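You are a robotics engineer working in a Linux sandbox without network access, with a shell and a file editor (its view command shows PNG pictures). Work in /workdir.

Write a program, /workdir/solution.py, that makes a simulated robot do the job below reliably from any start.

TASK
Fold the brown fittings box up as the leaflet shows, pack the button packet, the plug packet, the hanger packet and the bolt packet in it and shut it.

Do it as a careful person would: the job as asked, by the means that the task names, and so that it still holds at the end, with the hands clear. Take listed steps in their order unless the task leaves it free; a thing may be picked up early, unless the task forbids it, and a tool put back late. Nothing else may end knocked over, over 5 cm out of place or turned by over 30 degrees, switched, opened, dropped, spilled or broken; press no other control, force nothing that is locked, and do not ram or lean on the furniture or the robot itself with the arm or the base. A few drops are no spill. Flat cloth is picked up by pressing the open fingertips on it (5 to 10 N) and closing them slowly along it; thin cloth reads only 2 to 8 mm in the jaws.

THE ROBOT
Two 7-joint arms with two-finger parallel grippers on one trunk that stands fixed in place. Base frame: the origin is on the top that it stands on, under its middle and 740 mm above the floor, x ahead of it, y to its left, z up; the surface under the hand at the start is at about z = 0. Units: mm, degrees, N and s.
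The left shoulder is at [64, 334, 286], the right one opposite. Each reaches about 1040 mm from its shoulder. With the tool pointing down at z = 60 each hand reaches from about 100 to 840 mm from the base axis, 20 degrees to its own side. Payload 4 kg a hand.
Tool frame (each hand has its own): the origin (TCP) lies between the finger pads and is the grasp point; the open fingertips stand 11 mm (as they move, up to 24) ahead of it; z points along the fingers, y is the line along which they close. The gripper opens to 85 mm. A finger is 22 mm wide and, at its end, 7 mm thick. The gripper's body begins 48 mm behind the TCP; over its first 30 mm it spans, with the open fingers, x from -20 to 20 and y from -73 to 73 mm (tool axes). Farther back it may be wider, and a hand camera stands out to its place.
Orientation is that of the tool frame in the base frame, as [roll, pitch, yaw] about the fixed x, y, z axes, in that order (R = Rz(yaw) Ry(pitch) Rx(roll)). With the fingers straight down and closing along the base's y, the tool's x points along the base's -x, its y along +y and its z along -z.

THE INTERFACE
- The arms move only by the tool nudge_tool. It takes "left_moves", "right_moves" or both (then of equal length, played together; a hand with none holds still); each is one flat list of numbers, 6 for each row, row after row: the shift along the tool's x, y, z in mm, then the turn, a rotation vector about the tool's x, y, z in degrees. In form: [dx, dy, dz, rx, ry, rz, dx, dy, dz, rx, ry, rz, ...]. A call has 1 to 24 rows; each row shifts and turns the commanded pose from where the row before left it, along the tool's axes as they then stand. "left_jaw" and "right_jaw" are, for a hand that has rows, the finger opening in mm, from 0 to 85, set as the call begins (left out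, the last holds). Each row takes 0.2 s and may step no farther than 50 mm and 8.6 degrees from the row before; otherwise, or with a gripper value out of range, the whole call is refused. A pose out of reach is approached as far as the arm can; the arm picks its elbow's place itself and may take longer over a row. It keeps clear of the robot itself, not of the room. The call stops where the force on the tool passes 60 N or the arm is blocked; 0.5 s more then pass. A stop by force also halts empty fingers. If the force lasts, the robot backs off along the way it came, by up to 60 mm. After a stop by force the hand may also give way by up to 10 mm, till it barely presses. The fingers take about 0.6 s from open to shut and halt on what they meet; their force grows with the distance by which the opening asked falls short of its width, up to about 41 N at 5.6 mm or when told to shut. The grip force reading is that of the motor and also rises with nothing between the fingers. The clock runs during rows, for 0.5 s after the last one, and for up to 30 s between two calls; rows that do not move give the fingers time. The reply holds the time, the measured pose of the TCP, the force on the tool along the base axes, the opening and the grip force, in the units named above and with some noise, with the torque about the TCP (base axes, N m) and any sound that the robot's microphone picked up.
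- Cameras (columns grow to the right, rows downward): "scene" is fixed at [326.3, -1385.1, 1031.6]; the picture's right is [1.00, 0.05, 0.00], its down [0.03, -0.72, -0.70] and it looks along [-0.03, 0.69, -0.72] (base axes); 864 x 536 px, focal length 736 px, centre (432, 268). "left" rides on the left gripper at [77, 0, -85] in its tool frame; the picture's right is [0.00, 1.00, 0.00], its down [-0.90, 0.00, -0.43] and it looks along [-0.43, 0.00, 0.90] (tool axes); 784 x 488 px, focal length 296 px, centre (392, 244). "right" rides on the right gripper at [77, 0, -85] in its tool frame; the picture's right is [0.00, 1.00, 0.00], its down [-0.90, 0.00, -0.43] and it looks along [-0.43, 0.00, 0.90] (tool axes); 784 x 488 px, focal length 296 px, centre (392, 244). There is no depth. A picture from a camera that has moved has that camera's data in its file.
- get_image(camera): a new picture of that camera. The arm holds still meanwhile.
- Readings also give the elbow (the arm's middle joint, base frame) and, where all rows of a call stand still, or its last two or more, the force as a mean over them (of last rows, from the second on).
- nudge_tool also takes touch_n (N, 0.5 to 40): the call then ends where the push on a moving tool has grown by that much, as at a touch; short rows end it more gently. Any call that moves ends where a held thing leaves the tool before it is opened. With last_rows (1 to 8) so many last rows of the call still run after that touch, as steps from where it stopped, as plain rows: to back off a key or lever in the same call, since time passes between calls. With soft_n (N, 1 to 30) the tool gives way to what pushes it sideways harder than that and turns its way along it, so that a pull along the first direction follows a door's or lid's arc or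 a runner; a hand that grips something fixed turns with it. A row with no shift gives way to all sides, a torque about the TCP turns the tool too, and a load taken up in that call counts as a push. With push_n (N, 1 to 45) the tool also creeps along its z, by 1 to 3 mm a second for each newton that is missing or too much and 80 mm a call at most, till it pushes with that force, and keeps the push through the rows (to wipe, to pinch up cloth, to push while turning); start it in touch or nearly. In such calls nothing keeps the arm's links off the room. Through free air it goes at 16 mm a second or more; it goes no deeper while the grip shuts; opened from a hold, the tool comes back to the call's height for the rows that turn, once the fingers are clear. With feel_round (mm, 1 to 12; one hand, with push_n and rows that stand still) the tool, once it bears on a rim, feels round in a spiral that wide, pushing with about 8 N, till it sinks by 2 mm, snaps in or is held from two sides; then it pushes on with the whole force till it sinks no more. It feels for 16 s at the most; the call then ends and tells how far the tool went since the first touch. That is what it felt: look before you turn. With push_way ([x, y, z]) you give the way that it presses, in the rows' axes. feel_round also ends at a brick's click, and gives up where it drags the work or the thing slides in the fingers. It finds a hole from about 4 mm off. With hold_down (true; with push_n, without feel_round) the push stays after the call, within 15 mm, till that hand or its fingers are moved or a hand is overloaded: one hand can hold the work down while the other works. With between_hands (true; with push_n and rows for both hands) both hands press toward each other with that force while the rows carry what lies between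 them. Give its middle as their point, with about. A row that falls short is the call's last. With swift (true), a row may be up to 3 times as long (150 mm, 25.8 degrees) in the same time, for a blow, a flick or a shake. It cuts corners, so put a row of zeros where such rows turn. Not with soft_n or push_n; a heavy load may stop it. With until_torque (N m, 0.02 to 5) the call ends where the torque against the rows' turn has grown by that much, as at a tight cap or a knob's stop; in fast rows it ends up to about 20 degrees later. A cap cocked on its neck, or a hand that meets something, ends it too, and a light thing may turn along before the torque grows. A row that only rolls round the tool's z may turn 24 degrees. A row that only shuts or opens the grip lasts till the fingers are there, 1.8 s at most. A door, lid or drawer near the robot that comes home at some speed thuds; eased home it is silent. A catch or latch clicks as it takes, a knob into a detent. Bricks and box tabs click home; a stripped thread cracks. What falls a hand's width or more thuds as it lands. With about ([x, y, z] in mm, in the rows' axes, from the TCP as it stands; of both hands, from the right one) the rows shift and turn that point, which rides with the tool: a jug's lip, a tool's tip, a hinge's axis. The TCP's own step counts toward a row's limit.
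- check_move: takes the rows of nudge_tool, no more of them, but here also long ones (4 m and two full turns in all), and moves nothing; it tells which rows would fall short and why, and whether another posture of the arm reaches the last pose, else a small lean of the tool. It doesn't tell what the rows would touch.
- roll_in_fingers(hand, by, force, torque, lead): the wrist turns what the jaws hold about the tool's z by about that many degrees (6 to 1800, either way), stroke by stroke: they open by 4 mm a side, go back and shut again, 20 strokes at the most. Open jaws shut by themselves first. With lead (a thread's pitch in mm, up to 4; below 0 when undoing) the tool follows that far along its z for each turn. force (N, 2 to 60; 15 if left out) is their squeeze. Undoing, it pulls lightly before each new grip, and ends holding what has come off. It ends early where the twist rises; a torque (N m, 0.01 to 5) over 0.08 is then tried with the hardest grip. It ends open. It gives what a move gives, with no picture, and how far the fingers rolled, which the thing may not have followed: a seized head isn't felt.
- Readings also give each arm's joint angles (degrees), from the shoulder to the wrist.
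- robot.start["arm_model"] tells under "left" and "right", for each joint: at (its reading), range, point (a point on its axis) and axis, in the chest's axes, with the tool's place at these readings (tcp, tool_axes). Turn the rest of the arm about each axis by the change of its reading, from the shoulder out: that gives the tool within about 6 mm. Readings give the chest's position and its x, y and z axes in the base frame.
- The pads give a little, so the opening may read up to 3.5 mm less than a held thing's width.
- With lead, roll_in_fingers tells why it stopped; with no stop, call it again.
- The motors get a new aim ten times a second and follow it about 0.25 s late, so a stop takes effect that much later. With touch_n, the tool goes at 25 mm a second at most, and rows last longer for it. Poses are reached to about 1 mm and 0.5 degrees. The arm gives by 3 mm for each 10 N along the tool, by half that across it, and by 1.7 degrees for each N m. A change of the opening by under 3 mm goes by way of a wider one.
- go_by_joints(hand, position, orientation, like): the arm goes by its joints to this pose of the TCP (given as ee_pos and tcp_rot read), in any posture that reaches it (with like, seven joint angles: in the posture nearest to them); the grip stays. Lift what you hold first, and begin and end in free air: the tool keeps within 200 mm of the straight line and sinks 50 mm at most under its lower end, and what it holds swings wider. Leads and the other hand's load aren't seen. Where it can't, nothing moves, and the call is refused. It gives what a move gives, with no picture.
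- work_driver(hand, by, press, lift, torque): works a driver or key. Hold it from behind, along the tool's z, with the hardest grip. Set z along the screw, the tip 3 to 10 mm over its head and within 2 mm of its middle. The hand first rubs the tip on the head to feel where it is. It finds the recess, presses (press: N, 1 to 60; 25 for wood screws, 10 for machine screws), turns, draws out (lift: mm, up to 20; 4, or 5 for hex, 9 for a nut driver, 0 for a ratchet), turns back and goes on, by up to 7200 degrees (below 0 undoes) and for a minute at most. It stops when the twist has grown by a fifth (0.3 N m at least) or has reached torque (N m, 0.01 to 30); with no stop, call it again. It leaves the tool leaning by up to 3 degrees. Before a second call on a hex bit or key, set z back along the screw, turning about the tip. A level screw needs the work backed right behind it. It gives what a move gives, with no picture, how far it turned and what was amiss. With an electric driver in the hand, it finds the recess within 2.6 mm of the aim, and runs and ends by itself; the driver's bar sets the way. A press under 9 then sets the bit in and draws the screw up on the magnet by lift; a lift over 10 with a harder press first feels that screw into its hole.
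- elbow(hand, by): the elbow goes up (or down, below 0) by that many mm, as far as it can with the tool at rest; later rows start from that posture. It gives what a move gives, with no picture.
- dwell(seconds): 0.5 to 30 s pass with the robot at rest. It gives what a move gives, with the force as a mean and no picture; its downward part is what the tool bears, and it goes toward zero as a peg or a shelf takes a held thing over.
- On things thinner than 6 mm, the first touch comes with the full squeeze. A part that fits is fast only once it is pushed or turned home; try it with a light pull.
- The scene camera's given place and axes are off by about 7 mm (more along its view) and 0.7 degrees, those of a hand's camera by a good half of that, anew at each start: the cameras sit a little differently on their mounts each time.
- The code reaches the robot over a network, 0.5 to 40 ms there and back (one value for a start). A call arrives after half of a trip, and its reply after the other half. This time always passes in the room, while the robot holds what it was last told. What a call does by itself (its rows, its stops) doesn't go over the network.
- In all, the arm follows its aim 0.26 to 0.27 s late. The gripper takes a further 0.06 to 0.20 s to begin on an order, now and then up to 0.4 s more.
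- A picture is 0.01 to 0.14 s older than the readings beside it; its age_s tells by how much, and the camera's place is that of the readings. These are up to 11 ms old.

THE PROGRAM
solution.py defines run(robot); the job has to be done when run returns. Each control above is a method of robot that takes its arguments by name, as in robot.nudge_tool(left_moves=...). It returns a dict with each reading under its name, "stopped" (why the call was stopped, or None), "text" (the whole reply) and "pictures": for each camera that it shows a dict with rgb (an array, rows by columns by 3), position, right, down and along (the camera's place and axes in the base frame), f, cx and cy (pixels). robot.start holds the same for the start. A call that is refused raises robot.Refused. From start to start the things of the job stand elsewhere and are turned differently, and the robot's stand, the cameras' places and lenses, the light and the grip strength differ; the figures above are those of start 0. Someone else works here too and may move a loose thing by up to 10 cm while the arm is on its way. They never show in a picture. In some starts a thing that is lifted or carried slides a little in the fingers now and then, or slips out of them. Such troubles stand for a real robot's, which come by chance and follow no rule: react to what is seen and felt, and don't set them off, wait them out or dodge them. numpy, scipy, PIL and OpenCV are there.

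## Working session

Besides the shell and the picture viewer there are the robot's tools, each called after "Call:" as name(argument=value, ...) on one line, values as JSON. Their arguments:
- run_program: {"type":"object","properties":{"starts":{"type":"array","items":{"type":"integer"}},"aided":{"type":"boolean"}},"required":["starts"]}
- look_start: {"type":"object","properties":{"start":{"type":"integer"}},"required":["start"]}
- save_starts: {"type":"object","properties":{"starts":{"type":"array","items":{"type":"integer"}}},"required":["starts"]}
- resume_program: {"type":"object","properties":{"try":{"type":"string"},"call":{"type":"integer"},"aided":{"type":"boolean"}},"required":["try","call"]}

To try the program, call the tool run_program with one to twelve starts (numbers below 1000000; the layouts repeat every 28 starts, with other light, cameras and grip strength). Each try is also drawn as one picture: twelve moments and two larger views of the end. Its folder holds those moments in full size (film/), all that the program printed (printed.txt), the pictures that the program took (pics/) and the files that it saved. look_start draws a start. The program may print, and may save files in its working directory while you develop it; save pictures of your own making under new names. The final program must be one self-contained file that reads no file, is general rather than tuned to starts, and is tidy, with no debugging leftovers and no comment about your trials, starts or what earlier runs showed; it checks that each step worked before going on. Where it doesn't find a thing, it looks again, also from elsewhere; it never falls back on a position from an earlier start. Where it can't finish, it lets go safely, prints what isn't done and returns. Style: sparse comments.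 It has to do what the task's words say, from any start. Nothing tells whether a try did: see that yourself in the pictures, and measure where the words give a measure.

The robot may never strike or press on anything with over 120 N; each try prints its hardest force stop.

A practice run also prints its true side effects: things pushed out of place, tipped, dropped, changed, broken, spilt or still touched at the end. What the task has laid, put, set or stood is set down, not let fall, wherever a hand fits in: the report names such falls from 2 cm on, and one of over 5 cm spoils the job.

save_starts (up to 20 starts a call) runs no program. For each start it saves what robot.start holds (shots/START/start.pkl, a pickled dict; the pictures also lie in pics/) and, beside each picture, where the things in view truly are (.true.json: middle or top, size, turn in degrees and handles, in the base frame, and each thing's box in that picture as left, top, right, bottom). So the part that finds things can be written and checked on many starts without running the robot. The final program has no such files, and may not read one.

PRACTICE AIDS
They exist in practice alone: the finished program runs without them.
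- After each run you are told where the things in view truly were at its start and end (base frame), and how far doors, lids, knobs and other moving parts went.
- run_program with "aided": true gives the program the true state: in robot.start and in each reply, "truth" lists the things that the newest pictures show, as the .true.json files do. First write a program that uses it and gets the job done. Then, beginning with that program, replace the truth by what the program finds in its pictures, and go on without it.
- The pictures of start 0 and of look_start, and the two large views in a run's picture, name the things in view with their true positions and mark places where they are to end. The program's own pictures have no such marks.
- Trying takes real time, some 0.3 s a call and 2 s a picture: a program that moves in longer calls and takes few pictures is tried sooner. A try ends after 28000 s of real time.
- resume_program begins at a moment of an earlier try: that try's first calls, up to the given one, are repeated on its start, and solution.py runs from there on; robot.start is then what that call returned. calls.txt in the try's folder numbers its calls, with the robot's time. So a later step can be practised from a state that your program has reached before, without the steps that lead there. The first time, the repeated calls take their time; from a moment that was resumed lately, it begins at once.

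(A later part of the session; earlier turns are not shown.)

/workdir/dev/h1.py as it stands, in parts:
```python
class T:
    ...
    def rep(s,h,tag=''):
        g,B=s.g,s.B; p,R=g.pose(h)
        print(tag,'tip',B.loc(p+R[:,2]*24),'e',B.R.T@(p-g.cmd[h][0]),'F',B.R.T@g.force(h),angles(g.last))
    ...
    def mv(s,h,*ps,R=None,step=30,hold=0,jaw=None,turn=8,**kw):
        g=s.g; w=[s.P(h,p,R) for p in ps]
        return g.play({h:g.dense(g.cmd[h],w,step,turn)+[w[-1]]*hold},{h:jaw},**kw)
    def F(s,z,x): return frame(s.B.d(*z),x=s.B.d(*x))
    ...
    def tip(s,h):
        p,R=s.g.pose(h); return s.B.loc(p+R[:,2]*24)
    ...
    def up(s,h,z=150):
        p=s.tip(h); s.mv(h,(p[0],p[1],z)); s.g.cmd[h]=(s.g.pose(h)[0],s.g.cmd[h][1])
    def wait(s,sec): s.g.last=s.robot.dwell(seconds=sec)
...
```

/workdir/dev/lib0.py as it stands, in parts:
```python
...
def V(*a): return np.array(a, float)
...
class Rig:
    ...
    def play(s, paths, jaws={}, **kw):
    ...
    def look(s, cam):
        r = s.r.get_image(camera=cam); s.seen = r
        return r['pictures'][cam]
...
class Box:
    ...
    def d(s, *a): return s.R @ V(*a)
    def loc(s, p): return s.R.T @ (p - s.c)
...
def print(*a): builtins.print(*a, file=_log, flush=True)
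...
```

```bash
cd /workdir && ./last
```

```text
017_start27
edge tip [  -0.6 -198.3    0.5] e [0. 0. 0.] F [-0.5 -1.7 -0.2] lbe=87 lfe=87 ls=79 rbe=90 rfe=87 rs=68 box 307 -67 1 -180 0
press tip [   0.1 -190.6    2.7] e [0. 0. 0.] F [-0.8 -1.7  3.4] lbe=87 lfe=87 ls=79 rbe=90 rfe=87 rs=68 box 307 -67 1 -180 0
lifted tip [   0.8 -151.3   36.9] e [0. 0. 0.] F [-0.8  0.2  0.2] lbe=87 lfe=87 ls=79 rbe=90 rfe=87 rs=68 box 308 -67 1 -180 0
-175 tip [  -0.6 -175.5   35.1] e [-0.7 -0.5 -0.9] F [-0.2 -0.4 -0.1] lbe=87 lfe=87 ls=79 rbe=90 rfe=87 rs=68 box 308 -67 1 -180 0
-160 tip [  -0.2 -160.    35.7] e [-0.2 -0.  -0.3] F [-0.4  0.1  0.2] lbe=87 lfe=87 ls=79 rbe=90 rfe=87 rs=68 box 308 -67 1 -180 0
-145 tip [  -0.4 -145.3   35. ] e [-0.5 -0.3 -1. ] F [-0.  -0.4 -0.9] lbe=87 lfe=87 ls=79 rbe=90 rfe=87 rs=68 box 308 -67 1 -180 0
-130 tip [  -0.8 -130.8   35.9] e [-0.9 -0.8 -0.1] F [-0.4  0.3 -0.6] lbe=87 lfe=87 ls=79 rbe=90 rfe=87 rs=68 box 308 -67 1 -180 0
-110 tip [  -0.7 -110.1   36.3] e [-0.8 -0.1  0.3] F [-0.4 -0.6 -0.6] lbe=87 lfe=87 ls=79 rbe=90 rfe=87 rs=68 box 308 -67 1 -180 0
-97 tip [ -0.9 -97.6  36.2] e [-1.  -0.6  0.2] F [0.9 0.3 0.1] lbe=87 lfe=87 ls=79 rbe=90 rfe=87 rs=68 box 308 -67 1 -180 0
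-91 tip [ -0.8 -91.9  35.7] e [-0.9 -0.9 -0.3] F [ 0.6 -0.1  0.1] lbe=87 lfe=87 ls=79 rbe=90 rfe=87 rs=68 box 308 -67 1 -180 0
-91 tip [  0.4 -91.6  59.6] e [ 0.4 -0.6 -0.4] F [-0.3  1.1  1. ] lbe=87 lfe=87 ls=79 rbe=90 rfe=87 rs=68 box 308 -67 1 -180 0
-80 tip [  0.  -79.9  70. ] e [0.  0.1 0. ] F [0.3 0.3 1.1] lbe=87 lfe=87 ls=79 rbe=90 rfe=87 rs=68 box 308 -67 1 -180 0
-65 tip [ -0.7 -65.6  69.3] e [-0.8 -0.6 -0.7] F [ 1.1 -0.4 -0.1] lbe=87 lfe=87 ls=79 rbe=90 rfe=87 rs=68 box 308 -67 1 -180 0
-55 tip [ -0.  -55.   61.1] e [-0.1 -0.  -0.9] F [-0.3 -0.3  0.5] lbe=87 lfe=87 ls=79 rbe=90 rfe=87 rs=68 box 308 -67 1 -180 0
```

```bash
cd /workdir && cat > dev/t1.py <<'E'
def run(robot):
    global angles
    t=T(robot); g=t.g; B=t.B; angles=lambda r:''
    h='left'; t.up(h,60)
    for name,R,jaw,off,dzs in (('inner',t.F((0,-.1,-1),(-1,0,0)),60,None,(0,1,1.8)),('outer',t.F((0,0,-1),(-1,0,0)),0,6.5,(-1,)),('xface',t.F((0,0,-1),(0,-1,0)),0,11,(0,1,1.8))):
        off=-29 if off is None else off
        t.mv(h,(0,-200-off,40),R=R,jaw=jaw,hold=3); t.mv(h,(0,-200-off,10)); t.mv(h,(0,-200-off,-15),step=2,touch_n=2); z0=t.tip(h)[2]; t.rep(h,name+' table')
        way=list(R.T@B.d(0,1,0))
        for dz in dzs:
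            t.mv(h,(-10,-200-off,z0+8),(-10,-200-off,z0+dz)); t.mv(h,(-10,-186-off,z0+dz),step=1.5,hold=4); t.rep(h,'pos %s'%dz)
            for x in (-4,2,8): t.mv(h,(x,-186-off,z0+dz),step=2); t.rep(h,'  slide')
            t.mv(h,(8,-200-off,z0+8))
E
cat dev/lib0.py dev/h1.py dev/t1.py > solution.py
```

```text
(no output)
```

Call:
resume_program(try="016_start27", call=150, aided=true)

```text
start 27: the program ran to its end; ended at 438 s after 53 calls; force stops 0; side effects: fittings box is still touched; fittings box left back ear is still touched; picture: runs/018_start27/film.png
truly, at the start (base frame, mm): brown fittings box middle [234.0, 205.0, 2.0], turned -170.0 degrees; button packet middle [348.0, 463.0, 10.0], turned 152.0 degrees; brown fittings box inside top [235.0, 203.0, 3.0], turned -170.0 degrees; plug packet middle [191.0, 644.0, 9.0], turned -29.0 degrees; hanger packet middle [385.0, 687.0, 9.0], turned -126.0 degrees; bolt packet middle [236.0, 515.0, 9.0], turned -16.0 degrees; brown fittings box left lid wing middle [372.0, 11.0, 2.0], turned to 0.0 degrees (shut 90.0, open 0.0); brown fittings box left back ear middle [364.0, 118.0, 2.0], turned to 0.0 degrees (shut 90.0, open 0.0); brown fittings box lid middle [270.0, -3.0, 2.0], turned to 0.0 degrees (shut 90.0, open 0.0); brown fittings box back wall middle [253.0, 98.0, 2.0], turned to -0.0 degrees (shut 90.0, open 0.0); brown fittings box left side middle [346.0, 224.0, 2.0], turned to -0.0 degrees (shut 90.0, open 0.0); brown fittings box lid flap middle [287.0, -100.0, 2.0], turned to 0.0 degrees (shut 90.0, open 0.0); brown fittings box right lid wing middle [170.0, -24.0, 2.0], turned to 0.0 degrees (shut 90.0, open 0.0); brown fittings box right back ear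 middle [141.0, 80.0, 2.0], turned to 0.0 degrees (shut 90.0, open 0.0); brown fittings box left front ear middle [328.0, 330.0, 2.0], turned to -0.0 degrees (shut 90.0, open 0.0); brown fittings box right side middle [123.0, 186.0, 2.0], turned to -0.0 degrees (shut 90.0, open 0.0)
truly, at the end (base frame, mm): brown fittings box middle [304.0, -70.0, 1.0], turned -177.0 degrees; button packet middle [348.0, 463.0, 10.0], turned 152.0 degrees; brown fittings box inside top [304.0, -71.0, 3.0], turned -177.0 degrees; plug packet middle [191.0, 644.0, 9.0], turned -29.0 degrees; hanger packet middle [385.0, 687.0, 9.0], turned -126.0 degrees; bolt packet middle [236.0, 515.0, 9.0], turned -16.0 degrees; brown fittings box inner wall middle [295.0, 98.0, 2.0], turned to 0.0 degrees (shut 90.0, open 0.0); brown fittings box back wall middle [310.0, -178.0, 2.0], turned to 0.4 degrees (shut 90.0, open 0.0); brown fittings box left back ear middle [371.0, -146.0, 33.0], turned to 87.2 degrees (shut 90.0, open 0.0); brown fittings box right back ear middle [239.0, -152.0, 37.0], turned to 89.5 degrees (shut 90.0, open 0.0); brown fittings box wall top middle [296.0, 68.0, 2.0], turned to 0.1 degrees (shut 90.0, open 0.0); brown fittings box left side middle [395.0, -65.0, 28.0], turned to 79.2 degrees (shut 90.0, open 0.0); brown fittings box front wall middle [298.0, 38.0, 2.0], turned to 0.4 degrees (shut 90.0, open 0.0); brown fittings box right side middle [208.0, -75.0, 26.0], turned to 68.3 degrees (shut 90.0, open 0.0); brown fittings box left front ear middle [362.0, 13.0, 33.0], turned to 86.8 degrees (shut 90.0, open 0.0); brown fittings box right front ear middle [231.0, 6.0, 37.0], turned to 87.2 degrees (shut 90.0, open 0.0)
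truly, parts that move: brown fittings box left lid wing turns from 90 (shut) to 0 (open) degrees: 0 at the start, 0 to 0 on the way, 0 at the end; brown fittings box left back ear turns from 90 (shut) to 0 (open) degrees: 0 at the start, 0 to 87.4 on the way, 87.2 at the end; brown fittings box lid turns from 90 (shut) to 0 (open) degrees: 0 at the start, -0.1 to 0 on the way, -0.1 at the end; brown fittings box back wall turns from 90 (shut) to 0 (open) degrees: -0 at the start, -0 to 0.4 on the way, 0.4 at the end; brown fittings box left side turns from 90 (shut) to 0 (open) degrees: -0 at the start, -0 to 79.3 on the way, 79.2 at the end; brown fittings box lid flap turns from 90 (shut) to 0 (open) degrees: 0 at the start, 0 to 0 on the way, 0 at the end; brown fittings box right lid wing turns from 90 (shut) to 0 (open) degrees: 0 at the start, 0 to 0 on the way, 0 at the end; brown fittings box right back ear turns from 90 (shut) to 0 (open) degrees: 0 at the start, 0 to 89.6 on the way, 89.5 at the end
```

```bash
cd /workdir && ./last
```

```text
018_start27
inner table tip [   0.7 -172.2    1.3] e [0. 0. 0.] F [ 0.3 -0.   0.4] 
pos 0 tip [ -11.  -155.9    0.8] e [-1.   1.  -0.5] F [0.2 0.6 2.5] 
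  slide tip [  -5.5 -155.6    1.1] e [-1.5  1.3 -0.2] F [-0.9 -0.2  2.5] 
  slide tip [   1.  -156.9    1. ] e [-1.   0.  -0.3] F [-1.7 -0.4  2.3] 
  slide tip [   7.  -156.6    1.4] e [-1.   0.4  0.1] F [ 0.1 -0.7  0. ] 
pos 1 tip [ -11.  -155.6    2.2] e [-1.   1.4 -0.1] F [0.5 0.4 0.8] 
  slide tip [  -4.9 -156.1    2.3] e [-0.9  0.9  0. ] F [ 0.4 -0.  -0.6] 
  slide tip [   1.2 -156.3    2.4] e [-0.8  0.7  0.1] F [-0.7 -0.3 -0.1] 
  slide tip [   6.6 -155.9    2.8] e [-1.4  1.1  0.5] F [-0.3  0.  -0.2] 
pos 1.8 tip [ -10.9 -156.     3.4] e [-0.9  1.   0.3] F [0.3 1.  0.6] 
  slide tip [  -4.7 -155.3    2.6] e [-0.7  1.7 -0.5] F [0.2 0.1 0.2] 
  slide tip [   0.7 -156.6    3.2] e [-1.3  0.4  0.1] F [-0.4  0.1  0.6] 
  slide tip [   6.6 -156.5    3.2] e [-1.4  0.5  0.1] F [-0.3 -0.2 -0.4] 
outer table tip [  -0.4 -205.2    0. ] e [0. 0. 0.] F [-1.1 -0.8  0.7] 
pos -1 tip [ -10.8 -198.3   -0.1] e [-0.8 -5.6  0.9] F [-0.8 -9.5  7. ] 
  slide tip [  -8.4 -197.8    0. ] e [-4.2 -5.1  1. ] F [-7.4 -8.8  4.9] 
  slide tip [  -2.7 -197.1    0. ] e [-4.5 -4.4  1. ] F [-7.4 -9.6  5.6] 
  slide tip [   4.  -196.9    0. ] e [-3.8 -4.2  1. ] F [-7.5 -8.8  5.4] 
xface table tip [  -0.3 -211.9    0. ] e [0. 0. 0.] F [-0.5 -0.3 -1. ] 
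pos 0 tip [ -10.6 -203.     0.1] e [-0.6 -5.6  0.1] F [ -2.2 -10.9   1.8] 
  slide tip [  -6.3 -202.2   -0.1] e [-2.1 -4.9 -0.1] F [ -6.2 -11.    1.2] 
  slide tip [  -0.9 -201.7    0. ] e [-2.7 -4.4  0. ] F [-5.5 -8.9  3.1] 
  slide tip [   6.3 -201.5   -0.1] e [-1.5 -4.2 -0.1] F [-4.4 -8.2  1.5] 
pos 1 tip [ -10.2 -202.1    0.2] e [-0.2 -4.8 -0.8] F [-2.6 -9.3  2. ] 
  slide tip [  -7.  -201.8    0.6] e [-2.8 -4.5 -0.4] F [ -5.7 -10.4   0.6] 
  slide tip [  -1.  -201.7    0.1] e [-2.8 -4.4 -0.9] F [-4.7 -9.5  1.5] 
  slide tip [   5.3 -201.1    0.1] e [-2.5 -3.8 -0.9] F [-4.  -9.2  1.6] 
pos 1.8 tip [ -10.2 -201.8    0.5] e [-0.2 -4.5 -1.3] F [-2.  -9.3 -0.1] 
  slide tip [  -7.  -201.6    0.5] e [-2.8 -4.3 -1.3] F [ -5.  -11.   -0.3] 
  slide tip [  -0.4 -201.4    1.1] e [-2.2 -4.1 -0.7] F [-4.7 -9.6 -1.2] 
  slide tip [   5.7 -200.9    0.7] e [-2.1 -3.6 -1.1] F [ -5.  -10.4   0.4] 
```

```bash
cd /workdir && cat > dev/t1.py <<'E'
def run(robot):
    global angles
    t=T(robot); g=t.g; B=t.B; an=angles; angles=lambda r:' '.join(w for w in an(r).split(' box')[0].split() if w[:2] in('fw','wt','iw'))
    h='left'; t.up(h,60)
    for name,R,jaw,off,dzs in (('inner',t.F((0,.1,-1),(-1,0,0)),60,-29,(0,1.5)),):
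        t.mv(h,(0,-200-off,40),R=R,jaw=jaw,hold=3); t.mv(h,(0,-200-off,10)); t.mv(h,(0,-200-off,-15),step=2,touch_n=2); z0=t.tip(h)[2]; t.rep(h,name+' table')
        for dz in dzs:
            t.mv(h,(-10,-200-off,z0+8),(-10,-200-off,z0+dz)); t.mv(h,(-10,-189-off,z0+dz),step=1.5,hold=4); t.rep(h,'pos %s'%dz)
            for x in (-4,2,8): t.mv(h,(x,-189-off,z0+dz),step=2); t.rep(h,'  slide')
            t.mv(h,(8,-200-off,z0+8))
    for d in (2.5,4,6):
        t.mv(h,(0,-200-off,z0+8),(0,-200-off,z0)); t.mv(h,(0,-192+d-off,z0),step=1.5,hold=4); t.rep(h,'press %s'%d); print(g.last['left_gripper_width'])
        for k in range(3):
            t.mv(h,*[(0,-192+d-off+1.3*(111-np.sqrt(111**2-z*z)),z0+z) for z in np.arange(2,13,2)+12*k]); t.rep(h,'  lift')
        t.mv(h,(0,-200-off,z0+20))
E
cat dev/lib0.py dev/h1.py dev/t1.py > solution.py
```

```text
(no output)
```

Call:
resume_program(try="016_start27", call=150, aided=true)

```text
start 27: the program ran to its end; ended at 411 s after 35 calls; force stops 0; side effects: fittings box is still touched; picture: runs/019_start27/film.png
truly, at the start (base frame, mm): brown fittings box middle [234.0, 205.0, 2.0], turned -170.0 degrees; button packet middle [348.0, 463.0, 10.0], turned 152.0 degrees; brown fittings box inside top [235.0, 203.0, 3.0], turned -170.0 degrees; plug packet middle [191.0, 644.0, 9.0], turned -29.0 degrees; hanger packet middle [385.0, 687.0, 9.0], turned -126.0 degrees; bolt packet middle [236.0, 515.0, 9.0], turned -16.0 degrees; brown fittings box left lid wing middle [372.0, 11.0, 2.0], turned to 0.0 degrees (shut 90.0, open 0.0); brown fittings box left back ear middle [364.0, 118.0, 2.0], turned to 0.0 degrees (shut 90.0, open 0.0); brown fittings box lid middle [270.0, -3.0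, 2.0], turned to 0.0 degrees (shut 90.0, open 0.0); brown fittings box back wall middle [253.0, 98.0, 2.0], turned to -0.0 degrees (shut 90.0, open 0.0); brown fittings box left side middle [346.0, 224.0, 2.0], turned to -0.0 degrees (shut 90.0, open 0.0); brown fittings box lid flap middle [287.0, -100.0, 2.0], turned to 0.0 degrees (shut 90.0, open 0.0); brown fittings box right lid wing middle [170.0, -24.0, 2.0], turned to 0.0 degrees (shut 90.0, open 0.0); brown fittings box right back ear middle [141.0, 80.0, 2.0], turned to 0.0 degrees (shut 90.0, open 0.0); brown fittings box left front ear middle [328.0, 330.0, 2.0], turned to -0.0 degrees (shut 90.0, open 0.0); brown fittings box right side middle [123.0, 186.0, 2.0], turned to -0.0 degrees (shut 90.0, open 0.0)
truly, at the end (base frame, mm): brown fittings box middle [307.0, -67.0, 1.0], turned -179.0 degrees; button packet middle [348.0, 463.0, 10.0], turned 152.0 degrees; brown fittings box inside top [307.0, -69.0, 3.0], turned -179.0 degrees; plug packet middle [191.0, 644.0, 9.0], turned -29.0 degrees; hanger packet middle [385.0, 687.0, 9.0], turned -126.0 degrees; bolt packet middle [236.0, 515.0, 9.0], turned -16.0 degrees; brown fittings box inner wall middle [306.0, 101.0, 2.0], turned to 0.2 degrees (shut 90.0, open 0.0); brown fittings box wall top middle [306.0, 71.0, 2.0], turned to 0.1 degrees (shut 90.0, open 0.0); brown fittings box back wall middle [308.0, -175.0, 2.0], turned to 0.4 degrees (shut 90.0, open 0.0); brown fittings box left back ear middle [371.0, -146.0, 33.0], turned to 87.3 degrees (shut 90.0, open 0.0); brown fittings box front wall middle [306.0, 41.0, 2.0], turned to 0.1 degrees (shut 90.0, open 0.0); brown fittings box right back ear middle [239.0, -146.0, 37.0], turned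 to 89.5 degrees (shut 90.0, open 0.0); brown fittings box left side middle [399.0, -66.0, 28.0], turned to 79.3 degrees (shut 90.0, open 0.0); brown fittings box right side middle [211.0, -68.0, 26.0], turned to 68.3 degrees (shut 90.0, open 0.0); brown fittings box left front ear middle [369.0, 14.0, 33.0], turned to 86.8 degrees (shut 90.0, open 0.0); brown fittings box right front ear middle [237.0, 12.0, 37.0], turned to 87.2 degrees (shut 90.0, open 0.0)
truly, parts that move: brown fittings box left lid wing turns from 90 (shut) to 0 (open) degrees: 0 at the start, 0 to 0 on the way, 0 at the end; brown fittings box left back ear turns from 90 (shut) to 0 (open) degrees: 0 at the start, 0 to 87.4 on the way, 87.3 at the end; brown fittings box lid turns from 90 (shut) to 0 (open) degrees: 0 at the start, -0.1 to 0 on the way, -0.1 at the end; brown fittings box back wall turns from 90 (shut) to 0 (open) degrees: -0 at the start, -0 to 0.4 on the way, 0.4 at the end; brown fittings box left side turns from 90 (shut) to 0 (open) degrees: -0 at the start, -0 to 79.3 on the way, 79.3 at the end; brown fittings box lid flap turns from 90 (shut) to 0 (open) degrees: 0 at the start, 0 to 0 on the way, 0 at the end; brown fittings box right lid wing turns from 90 (shut) to 0 (open) degrees: 0 at the start, 0 to 0 on the way, 0 at the end; brown fittings box right back ear turns from 90 (shut) to 0 (open) degrees: 0 at the start, 0 to 89.6 on the way, 89.5 at the end
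```

```bash
cd /workdir && ./last
```

```text
019_start27
inner table tip [   0.9 -171.2   -1.8] e [0. 0. 0.] F [0.2 0.4 0.4] 
pos 0 tip [ -11.6 -161.4   -2.2] e [-1.6 -1.4 -0.4] F [-0.9 -2.1  1.1] 
  slide tip [  -6.  -161.6   -1.9] e [-2.  -1.5 -0.1] F [-1.7 -3.7  0.5] 
  slide tip [  -0.2 -161.8   -1.9] e [-2.2 -1.7 -0.1] F [-1.8 -1.6  0. ] 
  slide tip [   5.8 -161.7   -2.1] e [-2.2 -1.6 -0.3] F [-2.2 -2.2  0.6] 
pos 1.5 tip [ -11.8 -160.3    0.5] e [-1.8 -0.2  0.8] F [ 0.4 -0.1  3.3] 
  slide tip [  -5.5 -159.9    0.7] e [-1.5  0.2  1. ] F [-0.8  0.4  1.3] 
  slide tip [   0.5 -160.1    0.9] e [-1.5 -0.   1.2] F [-1.4  0.3  2.3] 
  slide tip [   6.2 -160.1    0.7] e [-1.8 -0.   1. ] F [-1.1 -0.8  2.7] 
press 2.5 tip [  -0.8 -161.7   -1.8] e [-0.9 -1.1  0. ] F [ 1.2 -2.9  0.3] 
60.4
  lift tip [  -0.9 -160.9    9.5] e [-0.9 -1.2 -0.7] F [-0.5 -2.8 -0.1] fw=4 iw=2 wt=2
  lift tip [  -1.3 -158.4   21.7] e [-1.3 -1.2 -0.5] F [ 0.9 -2.8  0. ] fw=8 iw=4 wt=5
  lift tip [  -0.9 -152.5   34. ] e [-0.9  0.2 -0.2] F [ 0.6 -0.4 -0.6] 
press 4 tip [  -0.8 -161.5   -1.8] e [-0.9 -2.4 -0. ] F [-0.5 -3.4  0. ] 
60.7
  lift tip [  -0.6 -160.7    9.5] e [-0.7 -2.4 -0.7] F [-0.7 -5.4  1.2] fw=4 iw=2 wt=3
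  lift tip [  -0.9 -158.5   21. ] e [-1.  -2.7 -1.2] F [ 0.9 -4.   0.2] fw=8 iw=5 wt=5
  lift tip [  -0.7 -154.3   33.1] e [-0.8 -2.9 -1.1] F [-0.3 -4.2  0.6] fw=11 iw=8 wt=8
press 6 tip [  -0.4 -161.1   -2.2] e [-0.5 -3.9 -0.4] F [-1.3 -6.2  0.6] 
61.0
  lift tip [  -0.6 -160.3   10.2] e [-0.7 -4.   0. ] F [ 0.1 -6.2  0.7] fw=3 iw=3 wt=3
  lift tip [  -0.6 -157.5   21.8] e [-0.7 -3.6 -0.4] F [-0.4 -7.2  1.2] fw=6 iw=6 wt=7
  lift tip [  -0.8 -153.    33.5] e [-0.9 -3.5 -0.7] F [-0.2 -7.6  0.9] fw=10 iw=10 wt=10
```

```bash
cd /workdir && cat > dev/t1.py <<'E'
def tipz(w): return 11+np.sqrt(57.5**2-(w/2-5.7)**2)-44
def run(robot):
    global angles
    t=T(robot); g=t.g; B=t.B; an=angles; angles=lambda r:' '.join(w for w in an(r).split() if w[:3] not in('lbe','rbe'))
    h='left'; t.up(h,60); R=t.F((0,.12,-1),(-1,0,0)); Rb=B.R.T@R; ey=Rb[:,1]*np.sign(Rb[1,1])
    def O(y,z,w=60): return V(0,y,z)+ey*w/2+Rb[:,2]*(24-tipz(w))
    def I(y,z,w): return V(0,y,z)-ey*w/2+Rb[:,2]*(24-tipz(w))
    t.mv(h,O(-200,40),R=R,jaw=60,hold=3); t.mv(h,O(-200,8)); t.mv(h,O(-200,-8),step=2,touch_n=2); z0=(t.tip(h)-O(-200,0))[2]; print(z0)
    t.mv(h,O(-186,z0-.5),step=1.5,hold=2); t.rep(h,'press')
    t.mv(h,*[O(-186+1.25*(111-np.sqrt(111**2-z*z)),z0+z) for z in np.arange(2,56,3)]); t.rep(h,'lift')
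    for y,z in ((-155,54),(-140,53),(-125,52),(-110,50),(-95,48),(-83,47)):
        t.mv(h,O(y,z),step=5); t.rep(h,y)
    g.look('scene'); g.look('right'); t.wait(5)
    t.mv(h,O(-100,55),O(-130,80),O(-160,115),O(-225,115),O(-225,60),step=8); t.rep(h,'rel')
    w=42
    t.mv(h,I(-180,55,w),jaw=w,hold=3)
    for a in (40,55,70,85):
        t.mv(h,I(-81.7-98*np.cos(np.radians(a))-10,98*np.sin(np.radians(a)),w),step=6); t.rep(h,a)
    for a in (10,25,40,55,70,85):
        t.mv(h,I(-81.7+43*np.sin(np.radians(a))-8,55+43*np.cos(np.radians(a)),w),step=4); t.rep(h,a)
    g.look('scene'); g.look('right')
E
cat dev/lib0.py dev/h1.py dev/t1.py > solution.py
```

```text
(no output)
```

Call:
resume_program(try="016_start27", call=150, aided=true)

```text
start 27: the program ran to its end; ended at 406 s after 31 calls; force stops 0; side effects: fittings box is still touched; picture: runs/020_start27/film.png
truly, at the start (base frame, mm): brown fittings box middle [234.0, 205.0, 2.0], turned -170.0 degrees; button packet middle [348.0, 463.0, 10.0], turned 152.0 degrees; brown fittings box inside top [235.0, 203.0, 3.0], turned -170.0 degrees; plug packet middle [191.0, 644.0, 9.0], turned -29.0 degrees; hanger packet middle [385.0, 687.0, 9.0], turned -126.0 degrees; bolt packet middle [236.0, 515.0, 9.0], turned -16.0 degrees; brown fittings box left lid wing middle [372.0, 11.0, 2.0], turned to 0.0 degrees (shut 90.0, open 0.0); brown fittings box left back ear middle [364.0, 118.0, 2.0], turned to 0.0 degrees (shut 90.0, open 0.0); brown fittings box lid middle [270.0, -3.0, 2.0], turned to 0.0 degrees (shut 90.0, open 0.0); brown fittings box back wall middle [253.0, 98.0, 2.0], turned to -0.0 degrees (shut 90.0, open 0.0); brown fittings box left side middle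 [346.0, 224.0, 2.0], turned to -0.0 degrees (shut 90.0, open 0.0); brown fittings box lid flap middle [287.0, -100.0, 2.0], turned to 0.0 degrees (shut 90.0, open 0.0); brown fittings box right lid wing middle [170.0, -24.0, 2.0], turned to 0.0 degrees (shut 90.0, open 0.0); brown fittings box right back ear middle [141.0, 80.0, 2.0], turned to 0.0 degrees (shut 90.0, open 0.0); brown fittings box left front ear middle [328.0, 330.0, 2.0], turned to -0.0 degrees (shut 90.0, open 0.0); brown fittings box right side middle [123.0, 186.0, 2.0], turned to -0.0 degrees (shut 90.0, open 0.0)
truly, at the end (base frame, mm): brown fittings box middle [308.0, -67.0, 1.0], turned -180.0 degrees; button packet middle [348.0, 463.0, 10.0], turned 152.0 degrees; brown fittings box inside top [308.0, -68.0, 3.0], turned -180.0 degrees; plug packet middle [191.0, 644.0, 9.0], turned -29.0 degrees; hanger packet middle [385.0, 687.0, 9.0], turned -126.0 degrees; bolt packet middle [236.0, 515.0, 9.0], turned -16.0 degrees; brown fittings box back wall middle [308.0, -175.0, 2.0], turned to 0.3 degrees (shut 90.0, open 0.0); brown fittings box left back ear middle [371.0, -146.0, 33.0], turned to 87.4 degrees (shut 90.0, open 0.0); brown fittings box right back ear middle [239.0, -146.0, 37.0], turned to 89.5 degrees (shut 90.0, open 0.0); brown fittings box left front ear middle [370.0, 13.0, 33.0], turned to 86.9 degrees (shut 90.0, open 0.0); brown fittings box right front ear middle [238.0, 13.0, 37.0], turned to 87.2 degrees (shut 90.0, open 0.0); brown fittings box front wall middle [307.0, 42.0, 2.0], turned to 0.8 degrees (shut 90.0, open 0.0); brown fittings box inner wall middle [307.0, 84.0, 31.0], turned to 3.3 degrees (shut 90.0, open 0.0); brown fittings box wall top middle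 [307.0, 70.0, 5.0], turned to 58.3 degrees (shut 90.0, open 0.0); brown fittings box left side middle [399.0, -66.0, 28.0], turned to 79.3 degrees (shut 90.0, open 0.0); brown fittings box right side middle [211.0, -67.0, 26.0], turned to 68.3 degrees (shut 90.0, open 0.0)
truly, parts that move: brown fittings box left lid wing turns from 90 (shut) to 0 (open) degrees: 0 at the start, 0 to 0 on the way, 0 at the end; brown fittings box left back ear turns from 90 (shut) to 0 (open) degrees: 0 at the start, 0 to 87.4 on the way, 87.4 at the end; brown fittings box lid turns from 90 (shut) to 0 (open) degrees: 0 at the start, -0.1 to 0 on the way, -0.1 at the end; brown fittings box back wall turns from 90 (shut) to 0 (open) degrees: -0 at the start, -0 to 0.3 on the way, 0.3 at the end; brown fittings box left side turns from 90 (shut) to 0 (open) degrees: -0 at the start, -0 to 79.3 on the way, 79.3 at the end; brown fittings box lid flap turns from 90 (shut) to 0 (open) degrees: 0 at the start, 0 to 0 on the way, 0 at the end; brown fittings box right lid wing turns from 90 (shut) to 0 (open) degrees: 0 at the start, 0 to 0 on the way, 0 at the end; brown fittings box right back ear turns from 90 (shut) to 0 (open) degrees: 0 at the start, 0 to 89.6 on the way, 89.5 at the end
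```

```bash
cd /workdir && ./last; ls runs/020*/pics
```

```text
020_start27
0.4517380045857111
press tip [  -1.1 -160.7   -1.4] e [-1.2 -4.8 -0. ] F [-2.1 -9.   1.8] lfe=87 ls=79 rfe=87 rs=68 box 307 -67 1 -180 0
lift tip [  -0.  -142.6   52.3] e [-0.2 -3.7  0.2] F [-1.1 -5.8  1.2] fw=15 iw=14 lfe=87 ls=79 rfe=87 rs=68 wt=15 box 307 -67 1 -180 0
-155 tip [  -0.2 -126.9   53.5] e [-0.4 -2.1  0.8] F [-0.2 -4.8  2.6] fw=2 iw=16 lfe=87 ls=79 rfe=87 rs=68 wt=48 box 307 -67 1 -180 0
-140 tip [  -0.6 -111.6   55.6] e [-0.7 -1.7  3.9] F [ 1.5 -4.8 11.4] iw=16 lfe=87 ls=79 rfe=87 rs=68 wt=65 box 307 -67 1 -180 0
-125 tip [ -0.4 -94.9  53.3] e [-0.5 -0.2  2.5] F [ 1.3 -0.9  4.9] iw=16 lfe=87 ls=79 rfe=87 rs=68 wt=88 box 307 -67 1 -180 0
-110 tip [ -0.5 -80.2  49.7] e [-0.6 -0.5  0.9] F [-1.2 -1.3  2.3] iw=14 lfe=87 ls=79 rfe=87 rs=68 wt=103 box 307 -67 1 -180 0
-95 tip [ -0.5 -66.1  46.7] e [-0.6 -1.4 -0. ] F [-0.6 -1.9  1.8] fw=7 iw=14 lfe=87 ls=79 rfe=87 rs=68 wt=114 box 307 -67 1 -180 0
-83 tip [ -0.1 -52.9  45.8] e [-0.3 -0.3  0. ] F [-0.1  0.1  1. ] iw=3 lfe=87 ls=79 rfe=87 rs=68 wt=59 box 307 -67 1 -180 0
rel tip [   0.2 -195.1   58.7] e [ 0.1 -0.5 -0.1] F [-0.4 -0.3 -0.3] iw=3 lfe=87 ls=79 rfe=87 rs=68 wt=58 box 308 -67 1 -180 0
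40 tip [  -0.2 -186.8   59.5] e [-0.4  0.6  0.6] F [-0.  -0.5 -0.3] iw=3 lfe=87 ls=79 rfe=87 rs=68 wt=58 box 308 -67 1 -180 0
55 tip [   0.1 -168.7   76.8] e [-0.1 -0.2  0.6] F [-0.2 -0.7  0.3] iw=3 lfe=87 ls=79 rfe=87 rs=68 wt=58 box 308 -67 1 -180 0
70 tip [  -0.6 -146.1   88.3] e [-0.7 -0.2  0.3] F [-1.2  0.   1. ] iw=3 lfe=87 ls=79 rfe=87 rs=68 wt=58 box 308 -67 1 -180 0
85 tip [  -0.  -120.8   93.3] e [-0.1  0.  -0.2] F [-0.3  0.5 -0.2] iw=3 lfe=87 ls=79 rfe=87 rs=68 wt=58 box 308 -67 1 -180 0
10 tip [  -0.8 -103.8   94. ] e [-0.9 -0.9  0.7] F [ 0.1 -0.2 -0.1] iw=3 lfe=87 ls=79 rfe=87 rs=68 wt=58 box 308 -67 1 -180 0
25 tip [  0.2 -92.7  89.6] e [ 0.1 -0.5 -0.3] F [0.  0.  0.2] iw=3 lfe=87 ls=79 rfe=87 rs=68 wt=58 box 308 -67 1 -180 0
40 tip [ -0.8 -82.7  83.4] e [-0.9  0.  -0.5] F [-0.2 -0.1 -0.4] iw=3 lfe=87 ls=79 rfe=87 rs=68 wt=58 box 308 -67 1 -180 0
55 tip [  0.4 -75.1  76.7] e [ 0.3 -0.   1.1] F [ 0.6 -0.5 -0.3] iw=3 lfe=87 ls=79 rfe=87 rs=68 wt=58 box 308 -67 1 -180 0
70 tip [  0.1 -69.8  65.7] e [0.  0.1 0.1] F [-0.3 -1.   0.7] iw=3 lfe=87 ls=79 rfe=87 rs=68 wt=58 box 308 -67 1 -180 0
85 tip [ -0.3 -68.4  54.8] e [-0.5 -0.9  0.1] F [-1.   0.3  0.4] iw=3 lfe=87 ls=79 rfe=87 rs=68 wt=58 box 308 -67 1 -180 0
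194_scene.json
194_scene.png
208_scene.json
208_scene.png
209_right.json
209_right.png
225_scene.json
225_scene.png
226_right.json
226_right.png
```

```bash
cd /workdir && python - <<'E'
s=open('dev/t1.py').read()
a=s.index("    t.mv(h,O(-186,z0-.5)"); b=s.index("        t.mv(h,O(y,z),step=5)")
s=s[:a]+'''    way=list(R.T@B.d(0,1,0))
    t.mv(h,O(-186,z0),step=1.5,touch_n=3.5); t.rep(h,'edge')
    g.play({h:[g.cmd[h]]*5},push_n=4.5,push_way=way); t.rep(h,'press')
    p0=B.loc(g.cmd[h][0]+R[:,2]*24)
    t.mv(h,*[p0+V(0,1.15*111*(1-np.cos(a)),111*np.sin(a)) for a in np.radians([0,0]+list(np.linspace(1,40,22)))],push_n=4.5,push_way=way); t.rep(h,'lift')
    for y,z in ((-155,78),(-140,78),(-125,70),(-110,55),(-95,48),(-83,47)):
'''+s[b:]
s=s.replace("g.look('scene'); g.look('right'); t.wait(5)","t.wait(5)").replace("O(-100,55),O(-130,80),O(-160,115),O(-225,115),O(-225,60)","O(-100,50),O(-130,60),O(-170,80),O(-175,120),O(-225,120),O(-225,60)")
open('dev/t1.py','w').write(s)
E
cat dev/lib0.py dev/h1.py dev/t1.py > solution.py
```

```text
(no output)
```

Call:
resume_program(try="016_start27", call=150, aided=true)

```text
start 27: the program ran to its end; ended at 409 s after 30 calls; force stops 0; side effects: fittings box is still touched; picture: runs/021_start27/film.png
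truly, at the start (base frame, mm): brown fittings box middle [234.0, 205.0, 2.0], turned -170.0 degrees; button packet middle [348.0, 463.0, 10.0], turned 152.0 degrees; brown fittings box inside top [235.0, 203.0, 3.0], turned -170.0 degrees; plug packet middle [191.0, 644.0, 9.0], turned -29.0 degrees; hanger packet middle [385.0, 687.0, 9.0], turned -126.0 degrees; bolt packet middle [236.0, 515.0, 9.0], turned -16.0 degrees; brown fittings box left lid wing middle [372.0, 11.0, 2.0], turned to 0.0 degrees (shut 90.0, open 0.0); brown fittings box left back ear middle [364.0, 118.0, 2.0], turned to 0.0 degrees (shut 90.0, open 0.0); brown fittings box lid middle [270.0, -3.0, 2.0], turned to 0.0 degrees (shut 90.0, open 0.0); brown fittings box back wall middle [253.0, 98.0, 2.0], turned to -0.0 degrees (shut 90.0, open 0.0); brown fittings box left side middle [346.0, 224.0, 2.0], turned to -0.0 degrees (shut 90.0, open 0.0); brown fittings box lid flap middle [287.0, -100.0, 2.0], turned to 0.0 degrees (shut 90.0, open 0.0); brown fittings box right lid wing middle [170.0, -24.0, 2.0], turned to 0.0 degrees (shut 90.0, open 0.0); brown fittings box right back ear middle [141.0, 80.0, 2.0], turned to 0.0 degrees (shut 90.0, open 0.0); brown fittings box left front ear middle [328.0, 330.0, 2.0], turned to -0.0 degrees (shut 90.0, open 0.0); brown fittings box right side middle [123.0, 186.0, 2.0], turned to -0.0 degrees (shut 90.0, open 0.0)
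truly, at the end (base frame, mm): brown fittings box middle [308.0, -66.0, 1.0], turned -180.0 degrees; button packet middle [348.0, 463.0, 10.0], turned 152.0 degrees; brown fittings box inside top [308.0, -68.0, 3.0], turned -180.0 degrees; plug packet middle [191.0, 644.0, 9.0], turned -29.0 degrees; hanger packet middle [385.0, 687.0, 9.0], turned -126.0 degrees; bolt packet middle [236.0, 515.0, 9.0], turned -16.0 degrees; brown fittings box back wall middle [308.0, -175.0, 2.0], turned to 0.3 degrees (shut 90.0, open 0.0); brown fittings box left back ear middle [371.0, -146.0, 33.0], turned to 87.3 degrees (shut 90.0, open 0.0); brown fittings box right back ear middle [239.0, -145.0, 37.0], turned to 89.5 degrees (shut 90.0, open 0.0); brown fittings box left front ear middle [370.0, 14.0, 33.0], turned to 86.9 degrees (shut 90.0, open 0.0); brown fittings box right front ear middle [238.0, 13.0, 37.0], turned to 87.2 degrees (shut 90.0, open 0.0); brown fittings box front wall middle [307.0, 42.0, 2.0], turned to -0.0 degrees (shut 90.0, open 0.0); brown fittings box left side middle [399.0, -66.0, 28.0], turned to 79.3 degrees (shut 90.0, open 0.0); brown fittings box wall top middle [307.0, 72.0, 2.0], turned to 0.3 degrees (shut 90.0, open 0.0); brown fittings box right side middle [211.0, -67.0, 26.0], turned to 68.3 degrees (shut 90.0, open 0.0); brown fittings box inner wall middle [307.0, 101.0, 2.0], turned to 0.3 degrees (shut 90.0, open 0.0)
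truly, parts that move: brown fittings box left lid wing turns from 90 (shut) to 0 (open) degrees: 0 at the start, 0 to 0 on the way, 0 at the end; brown fittings box left back ear turns from 90 (shut) to 0 (open) degrees: 0 at the start, 0 to 87.4 on the way, 87.3 at the end; brown fittings box lid turns from 90 (shut) to 0 (open) degrees: 0 at the start, -0.1 to 0 on the way, -0.1 at the end; brown fittings box back wall turns from 90 (shut) to 0 (open) degrees: -0 at the start, -0 to 0.3 on the way, 0.3 at the end; brown fittings box left side turns from 90 (shut) to 0 (open) degrees: -0 at the start, -0 to 79.3 on the way, 79.3 at the end; brown fittings box lid flap turns from 90 (shut) to 0 (open) degrees: 0 at the start, 0 to 0 on the way, 0 at the end; brown fittings box right lid wing turns from 90 (shut) to 0 (open) degrees: 0 at the start, 0 to 0 on the way, 0 at the end; brown fittings box right back ear turns from 90 (shut) to 0 (open) degrees: 0 at the start, 0 to 89.6 on the way, 89.5 at the end
```

```bash
cd /workdir && ./last; ls runs/021*/pics
```

```text
021_start27
0.2417823326363555
edge tip [  -1.1 -161.9   -0.7] e [0. 0. 0.] F [-0.8 -2.  -0.6] lfe=87 ls=79 rfe=87 rs=68 box 307 -67 1 -180 0
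press tip [  -0.9 -161.5   -0.9] e [0. 0. 0.] F [ 0.3 -3.1  0.6] lfe=87 ls=79 rfe=87 rs=68 box 308 -67 1 -180 0
lift tip [  -0.7 -109.8   70.5] e [0. 0. 0.] F [-0.2 -0.7 -0.3] lfe=87 ls=79 rfe=87 rs=68 box 308 -67 1 -180 0
-155 tip [   0.3 -124.5   76.8] e [0.3 0.2 0. ] F [-0.  -0.6 -0.1] lfe=87 ls=79 rfe=87 rs=68 box 308 -67 1 -180 0
-140 tip [  -0.1 -108.3   77.2] e [-0.1  1.4  0.4] F [ 0.6 -0.7 -0.2] lfe=87 ls=79 rfe=87 rs=68 box 308 -67 1 -180 0
-125 tip [  0.2 -94.5  68.4] e [ 0.2  0.2 -0.4] F [0.4 0.3 0.2] lfe=87 ls=79 rfe=87 rs=68 box 308 -67 1 -180 0
-110 tip [  0.3 -79.7  54.2] e [ 0.3 -0.   0.4] F [ 0.   0.  -0.9] lfe=87 ls=79 rfe=87 rs=68 box 308 -67 1 -180 0
-95 tip [  0.5 -64.7  47.1] e [0.5 0.  0.4] F [0.5 0.4 0.8] lfe=87 ls=79 rfe=87 rs=68 box 308 -67 1 -180 0
-83 tip [  0.1 -53.4  45.9] e [ 0.1 -0.7  0.2] F [0.1 0.1 0.7] lfe=87 ls=79 rfe=87 rs=68 box 308 -67 1 -180 0
rel tip [   0.6 -195.    58.4] e [ 0.5 -0.3 -0.4] F [-0.4 -0.3 -0.3] lfe=87 ls=79 rfe=87 rs=68 box 308 -67 1 -180 0
40 tip [  -0.5 -187.    59.6] e [-0.5  0.5  0.7] F [-0.  -0.5 -0.3] lfe=87 ls=79 rfe=87 rs=68 box 308 -67 1 -180 0
55 tip [   0.7 -168.2   76.3] e [0.7 0.4 0.1] F [-0.2 -0.7  0.3] lfe=87 ls=79 rfe=87 rs=68 box 308 -67 1 -180 0
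70 tip [   0.5 -145.5   87.9] e [ 0.4  0.5 -0.2] F [-1.1  0.1  1. ] lfe=87 ls=79 rfe=87 rs=68 box 308 -67 1 -180 0
85 tip [  -0.2 -120.8   94. ] e [-0.3  0.1  0.4] F [-0.3  0.4 -0.2] lfe=87 ls=79 rfe=87 rs=68 box 308 -67 1 -180 0
10 tip [   0.3 -102.3   93.3] e [0.2 0.7 0. ] F [ 0.1 -0.2 -0.1] lfe=87 ls=79 rfe=87 rs=68 box 308 -67 1 -180 0
25 tip [  0.4 -92.1  90.7] e [0.3 0.2 0.8] F [0.  0.  0.2] lfe=87 ls=79 rfe=87 rs=68 box 308 -67 1 -180 0
40 tip [  0.2 -82.5  84.1] e [0.1 0.3 0.2] F [-0.2 -0.1 -0.4] lfe=87 ls=79 rfe=87 rs=68 box 308 -67 1 -180 0
55 tip [  0.8 -74.3  75.8] e [0.7 0.9 0.1] F [ 0.6 -0.5 -0.3] lfe=87 ls=79 rfe=87 rs=68 box 308 -66 1 -180 0
70 tip [  0.1 -70.   66.4] e [-0.   0.   0.8] F [-0.3 -1.   0.7] lfe=87 ls=79 rfe=87 rs=68 box 308 -66 1 -180 0
85 tip [  0.6 -67.1  54.5] e [ 0.5  0.5 -0.2] F [-1.   0.3  0.4] lfe=87 ls=79 rfe=87 rs=68 box 308 -66 1 -180 0
194_scene.json
194_scene.png
224_scene.json
224_scene.png
225_right.json
225_right.png
```

```bash
cd /workdir && cat > dev/t1.py <<'E'
def tipz(w): return 11+np.sqrt(57.5**2-(w/2-5.7)**2)-44
cs=lambda a:np.cos(np.radians(a)); sn=lambda a:np.sin(np.radians(a))
def run(robot):
    global angles
    t=T(robot); g=t.g; B=t.B; an=angles; angles=lambda r:' '.join(w for w in an(r).split() if w[:3] not in('lbe','rbe'))
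    h='left'; t.up(h,60); R=t.F((0,.12,-1),(-1,0,0)); Rb=B.R.T@R; ey=Rb[:,1]*np.sign(Rb[1,1])
    def O(y,z,w=50): return V(0,y,z)+ey*w/2+Rb[:,2]*(24-tipz(w))
    def I(y,z,w): return V(0,y,z)-ey*w/2+Rb[:,2]*(24-tipz(w))
    t.mv(h,O(-200,40),R=R,jaw=50,hold=3); t.mv(h,O(-200,8)); t.mv(h,O(-200,-8),step=2,touch_n=2); z0=(t.tip(h)-O(-200,0))[2]; print(z0)
    t.mv(h,O(-184,z0-.5),step=1.5,hold=2); t.rep(h,'press')
    for aa in ((3,8,14,20),(26,32,38),(44,50,56)):
        t.mv(h,*[O(-135-57*cs(a)+8*cs(a),z0+(57-4)*sn(a)) for a in aa]); t.rep(h,'lift')
    t.mv(h,O(-185,35),O(-200,20),O(-200,6),step=8); t.rep(h,'rel')
    t.mv(h,*[O(-135-54*cs(a),57*sn(a)-14) for a in (20,30,40,50)],step=5); t.rep(h,'2nd')
    t.mv(h,O(-141,22),step=5); t.rep(h,'up')
    t.mv(h,O(-141,22,3),jaw=0,step=8,hold=4); t.rep(h,'pinch'); print(g.last['left_gripper_width'])
    for aa in ((8,16,24,32),(42,52,62),(72,82,90),(95,100)):
        t.mv(h,*[O(-141+53*(1-cs(a)),22+53*sn(a),3) for a in aa],step=5); t.rep(h,aa[-1])
    t.wait(8)
    t.mv(h,*[O(-141+53*(1-cs(a)),22+53*sn(a),3) for a in (80,70,60)],step=5); t.rep(h,'back')
    w=42; g.play({h:[g.cmd[h]]*3},{h:w})
    t.mv(h,I(-95,118,w),I(-150,118,w),I(-150,90,w)); t.rep(h,'free')
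    for a in (70,85):
        t.mv(h,I(-81.7-98*cs(a)-10,98*sn(a),w),step=6); t.rep(h,a)
    for a in (10,25,40,55,70,85):
        t.mv(h,I(-81.7+43*sn(a)-8,55+43*cs(a),w),step=4); t.rep(h,a)
    g.look('scene'); g.look('right')
E
cat dev/lib0.py dev/h1.py dev/t1.py > solution.py
```

```text
(no output)
```

Call:
resume_program(try="016_start27", call=150, aided=true)

```text
start 27: the program ran to its end; ended at 411 s after 31 calls; force stops 0; side effects: fittings box is still touched; fittings box inner is still touched; picture: runs/022_start27/film.png
truly, at the start (base frame, mm): brown fittings box middle [234.0, 205.0, 2.0], turned -170.0 degrees; button packet middle [348.0, 463.0, 10.0], turned 152.0 degrees; brown fittings box inside top [235.0, 203.0, 3.0], turned -170.0 degrees; plug packet middle [191.0, 644.0, 9.0], turned -29.0 degrees; hanger packet middle [385.0, 687.0, 9.0], turned -126.0 degrees; bolt packet middle [236.0, 515.0, 9.0], turned -16.0 degrees; brown fittings box left lid wing middle [372.0, 11.0, 2.0], turned to 0.0 degrees (shut 90.0, open 0.0); brown fittings box left back ear middle [364.0, 118.0, 2.0], turned to 0.0 degrees (shut 90.0, open 0.0); brown fittings box lid middle [270.0, -3.0, 2.0], turned to 0.0 degrees (shut 90.0, open 0.0); brown fittings box back wall middle [253.0, 98.0, 2.0], turned to -0.0 degrees (shut 90.0, open 0.0); brown fittings box left side middle [346.0, 224.0, 2.0], turned to -0.0 degrees (shut 90.0, open 0.0); brown fittings box lid flap middle [287.0, -100.0, 2.0], turned to 0.0 degrees (shut 90.0, open 0.0); brown fittings box right lid wing middle [170.0, -24.0, 2.0], turned to 0.0 degrees (shut 90.0, open 0.0); brown fittings box right back ear middle [141.0, 80.0, 2.0], turned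 to 0.0 degrees (shut 90.0, open 0.0); brown fittings box left front ear middle [328.0, 330.0, 2.0], turned to -0.0 degrees (shut 90.0, open 0.0); brown fittings box right side middle [123.0, 186.0, 2.0], turned to -0.0 degrees (shut 90.0, open 0.0)
truly, at the end (base frame, mm): brown fittings box middle [308.0, -67.0, 1.0], turned -180.0 degrees; button packet middle [348.0, 463.0, 10.0], turned 152.0 degrees; brown fittings box inside top [308.0, -69.0, 3.0], turned -180.0 degrees; plug packet middle [191.0, 644.0, 9.0], turned -29.0 degrees; hanger packet middle [385.0, 687.0, 9.0], turned -126.0 degrees; bolt packet middle [236.0, 515.0, 9.0], turned -16.0 degrees; brown fittings box inner wall middle [307.0, -19.0, 64.0], turned to 33.6 degrees (shut 90.0, open 0.0); brown fittings box wall top middle [307.0, 9.0, 57.0], turned to 41.7 degrees (shut 90.0, open 0.0); brown fittings box front wall middle [307.0, 13.0, 28.0], turned to 93.6 degrees (shut 90.0, open 0.0); brown fittings box back wall middle [308.0, -175.0, 2.0], turned to 0.3 degrees (shut 90.0, open 0.0); brown fittings box left back ear middle [371.0, -146.0, 33.0], turned to 87.3 degrees (shut 90.0, open 0.0); brown fittings box right back ear middle [243.0, -146.0, 34.0], turned to 89.5 degrees (shut 90.0, open 0.0); brown fittings box left front ear middle [371.0, 3.0, 33.0], turned to 108.0 degrees (shut 90.0, open 0.0); brown fittings box right front ear middle [240.0, -2.0, 34.0], turned to 115.8 degrees (shut 90.0, open 0.0); brown fittings box left side middle [399.0, -66.0, 28.0], turned to 78.8 degrees (shut 90.0, open 0.0); brown fittings box right side middle [214.0, -68.0, 27.0], turned to 75.7 degrees (shut 90.0, open 0.0)
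truly, parts that move: brown fittings box left lid wing turns from 90 (shut) to 0 (open) degrees: 0 at the start, 0 to 0 on the way, 0 at the end; brown fittings box left back ear turns from 90 (shut) to 0 (open) degrees: 0 at the start, 0 to 87.4 on the way, 87.3 at the end; brown fittings box lid turns from 90 (shut) to 0 (open) degrees: 0 at the start, -0.1 to 0 on the way, -0.1 at the end; brown fittings box back wall turns from 90 (shut) to 0 (open) degrees: -0 at the start, -0 to 3.5 on the way, 0.3 at the end; brown fittings box left side turns from 90 (shut) to 0 (open) degrees: -0 at the start, -0 to 79.3 on the way, 78.8 at the end; brown fittings box lid flap turns from 90 (shut) to 0 (open) degrees: 0 at the start, 0 to 0 on the way, 0 at the end; brown fittings box right lid wing turns from 90 (shut) to 0 (open) degrees: 0 at the start, 0 to 0 on the way, 0 at the end; brown fittings box right back ear turns from 90 (shut) to 0 (open) degrees: 0 at the start, 0 to 89.6 on the way, 89.5 at the end
```

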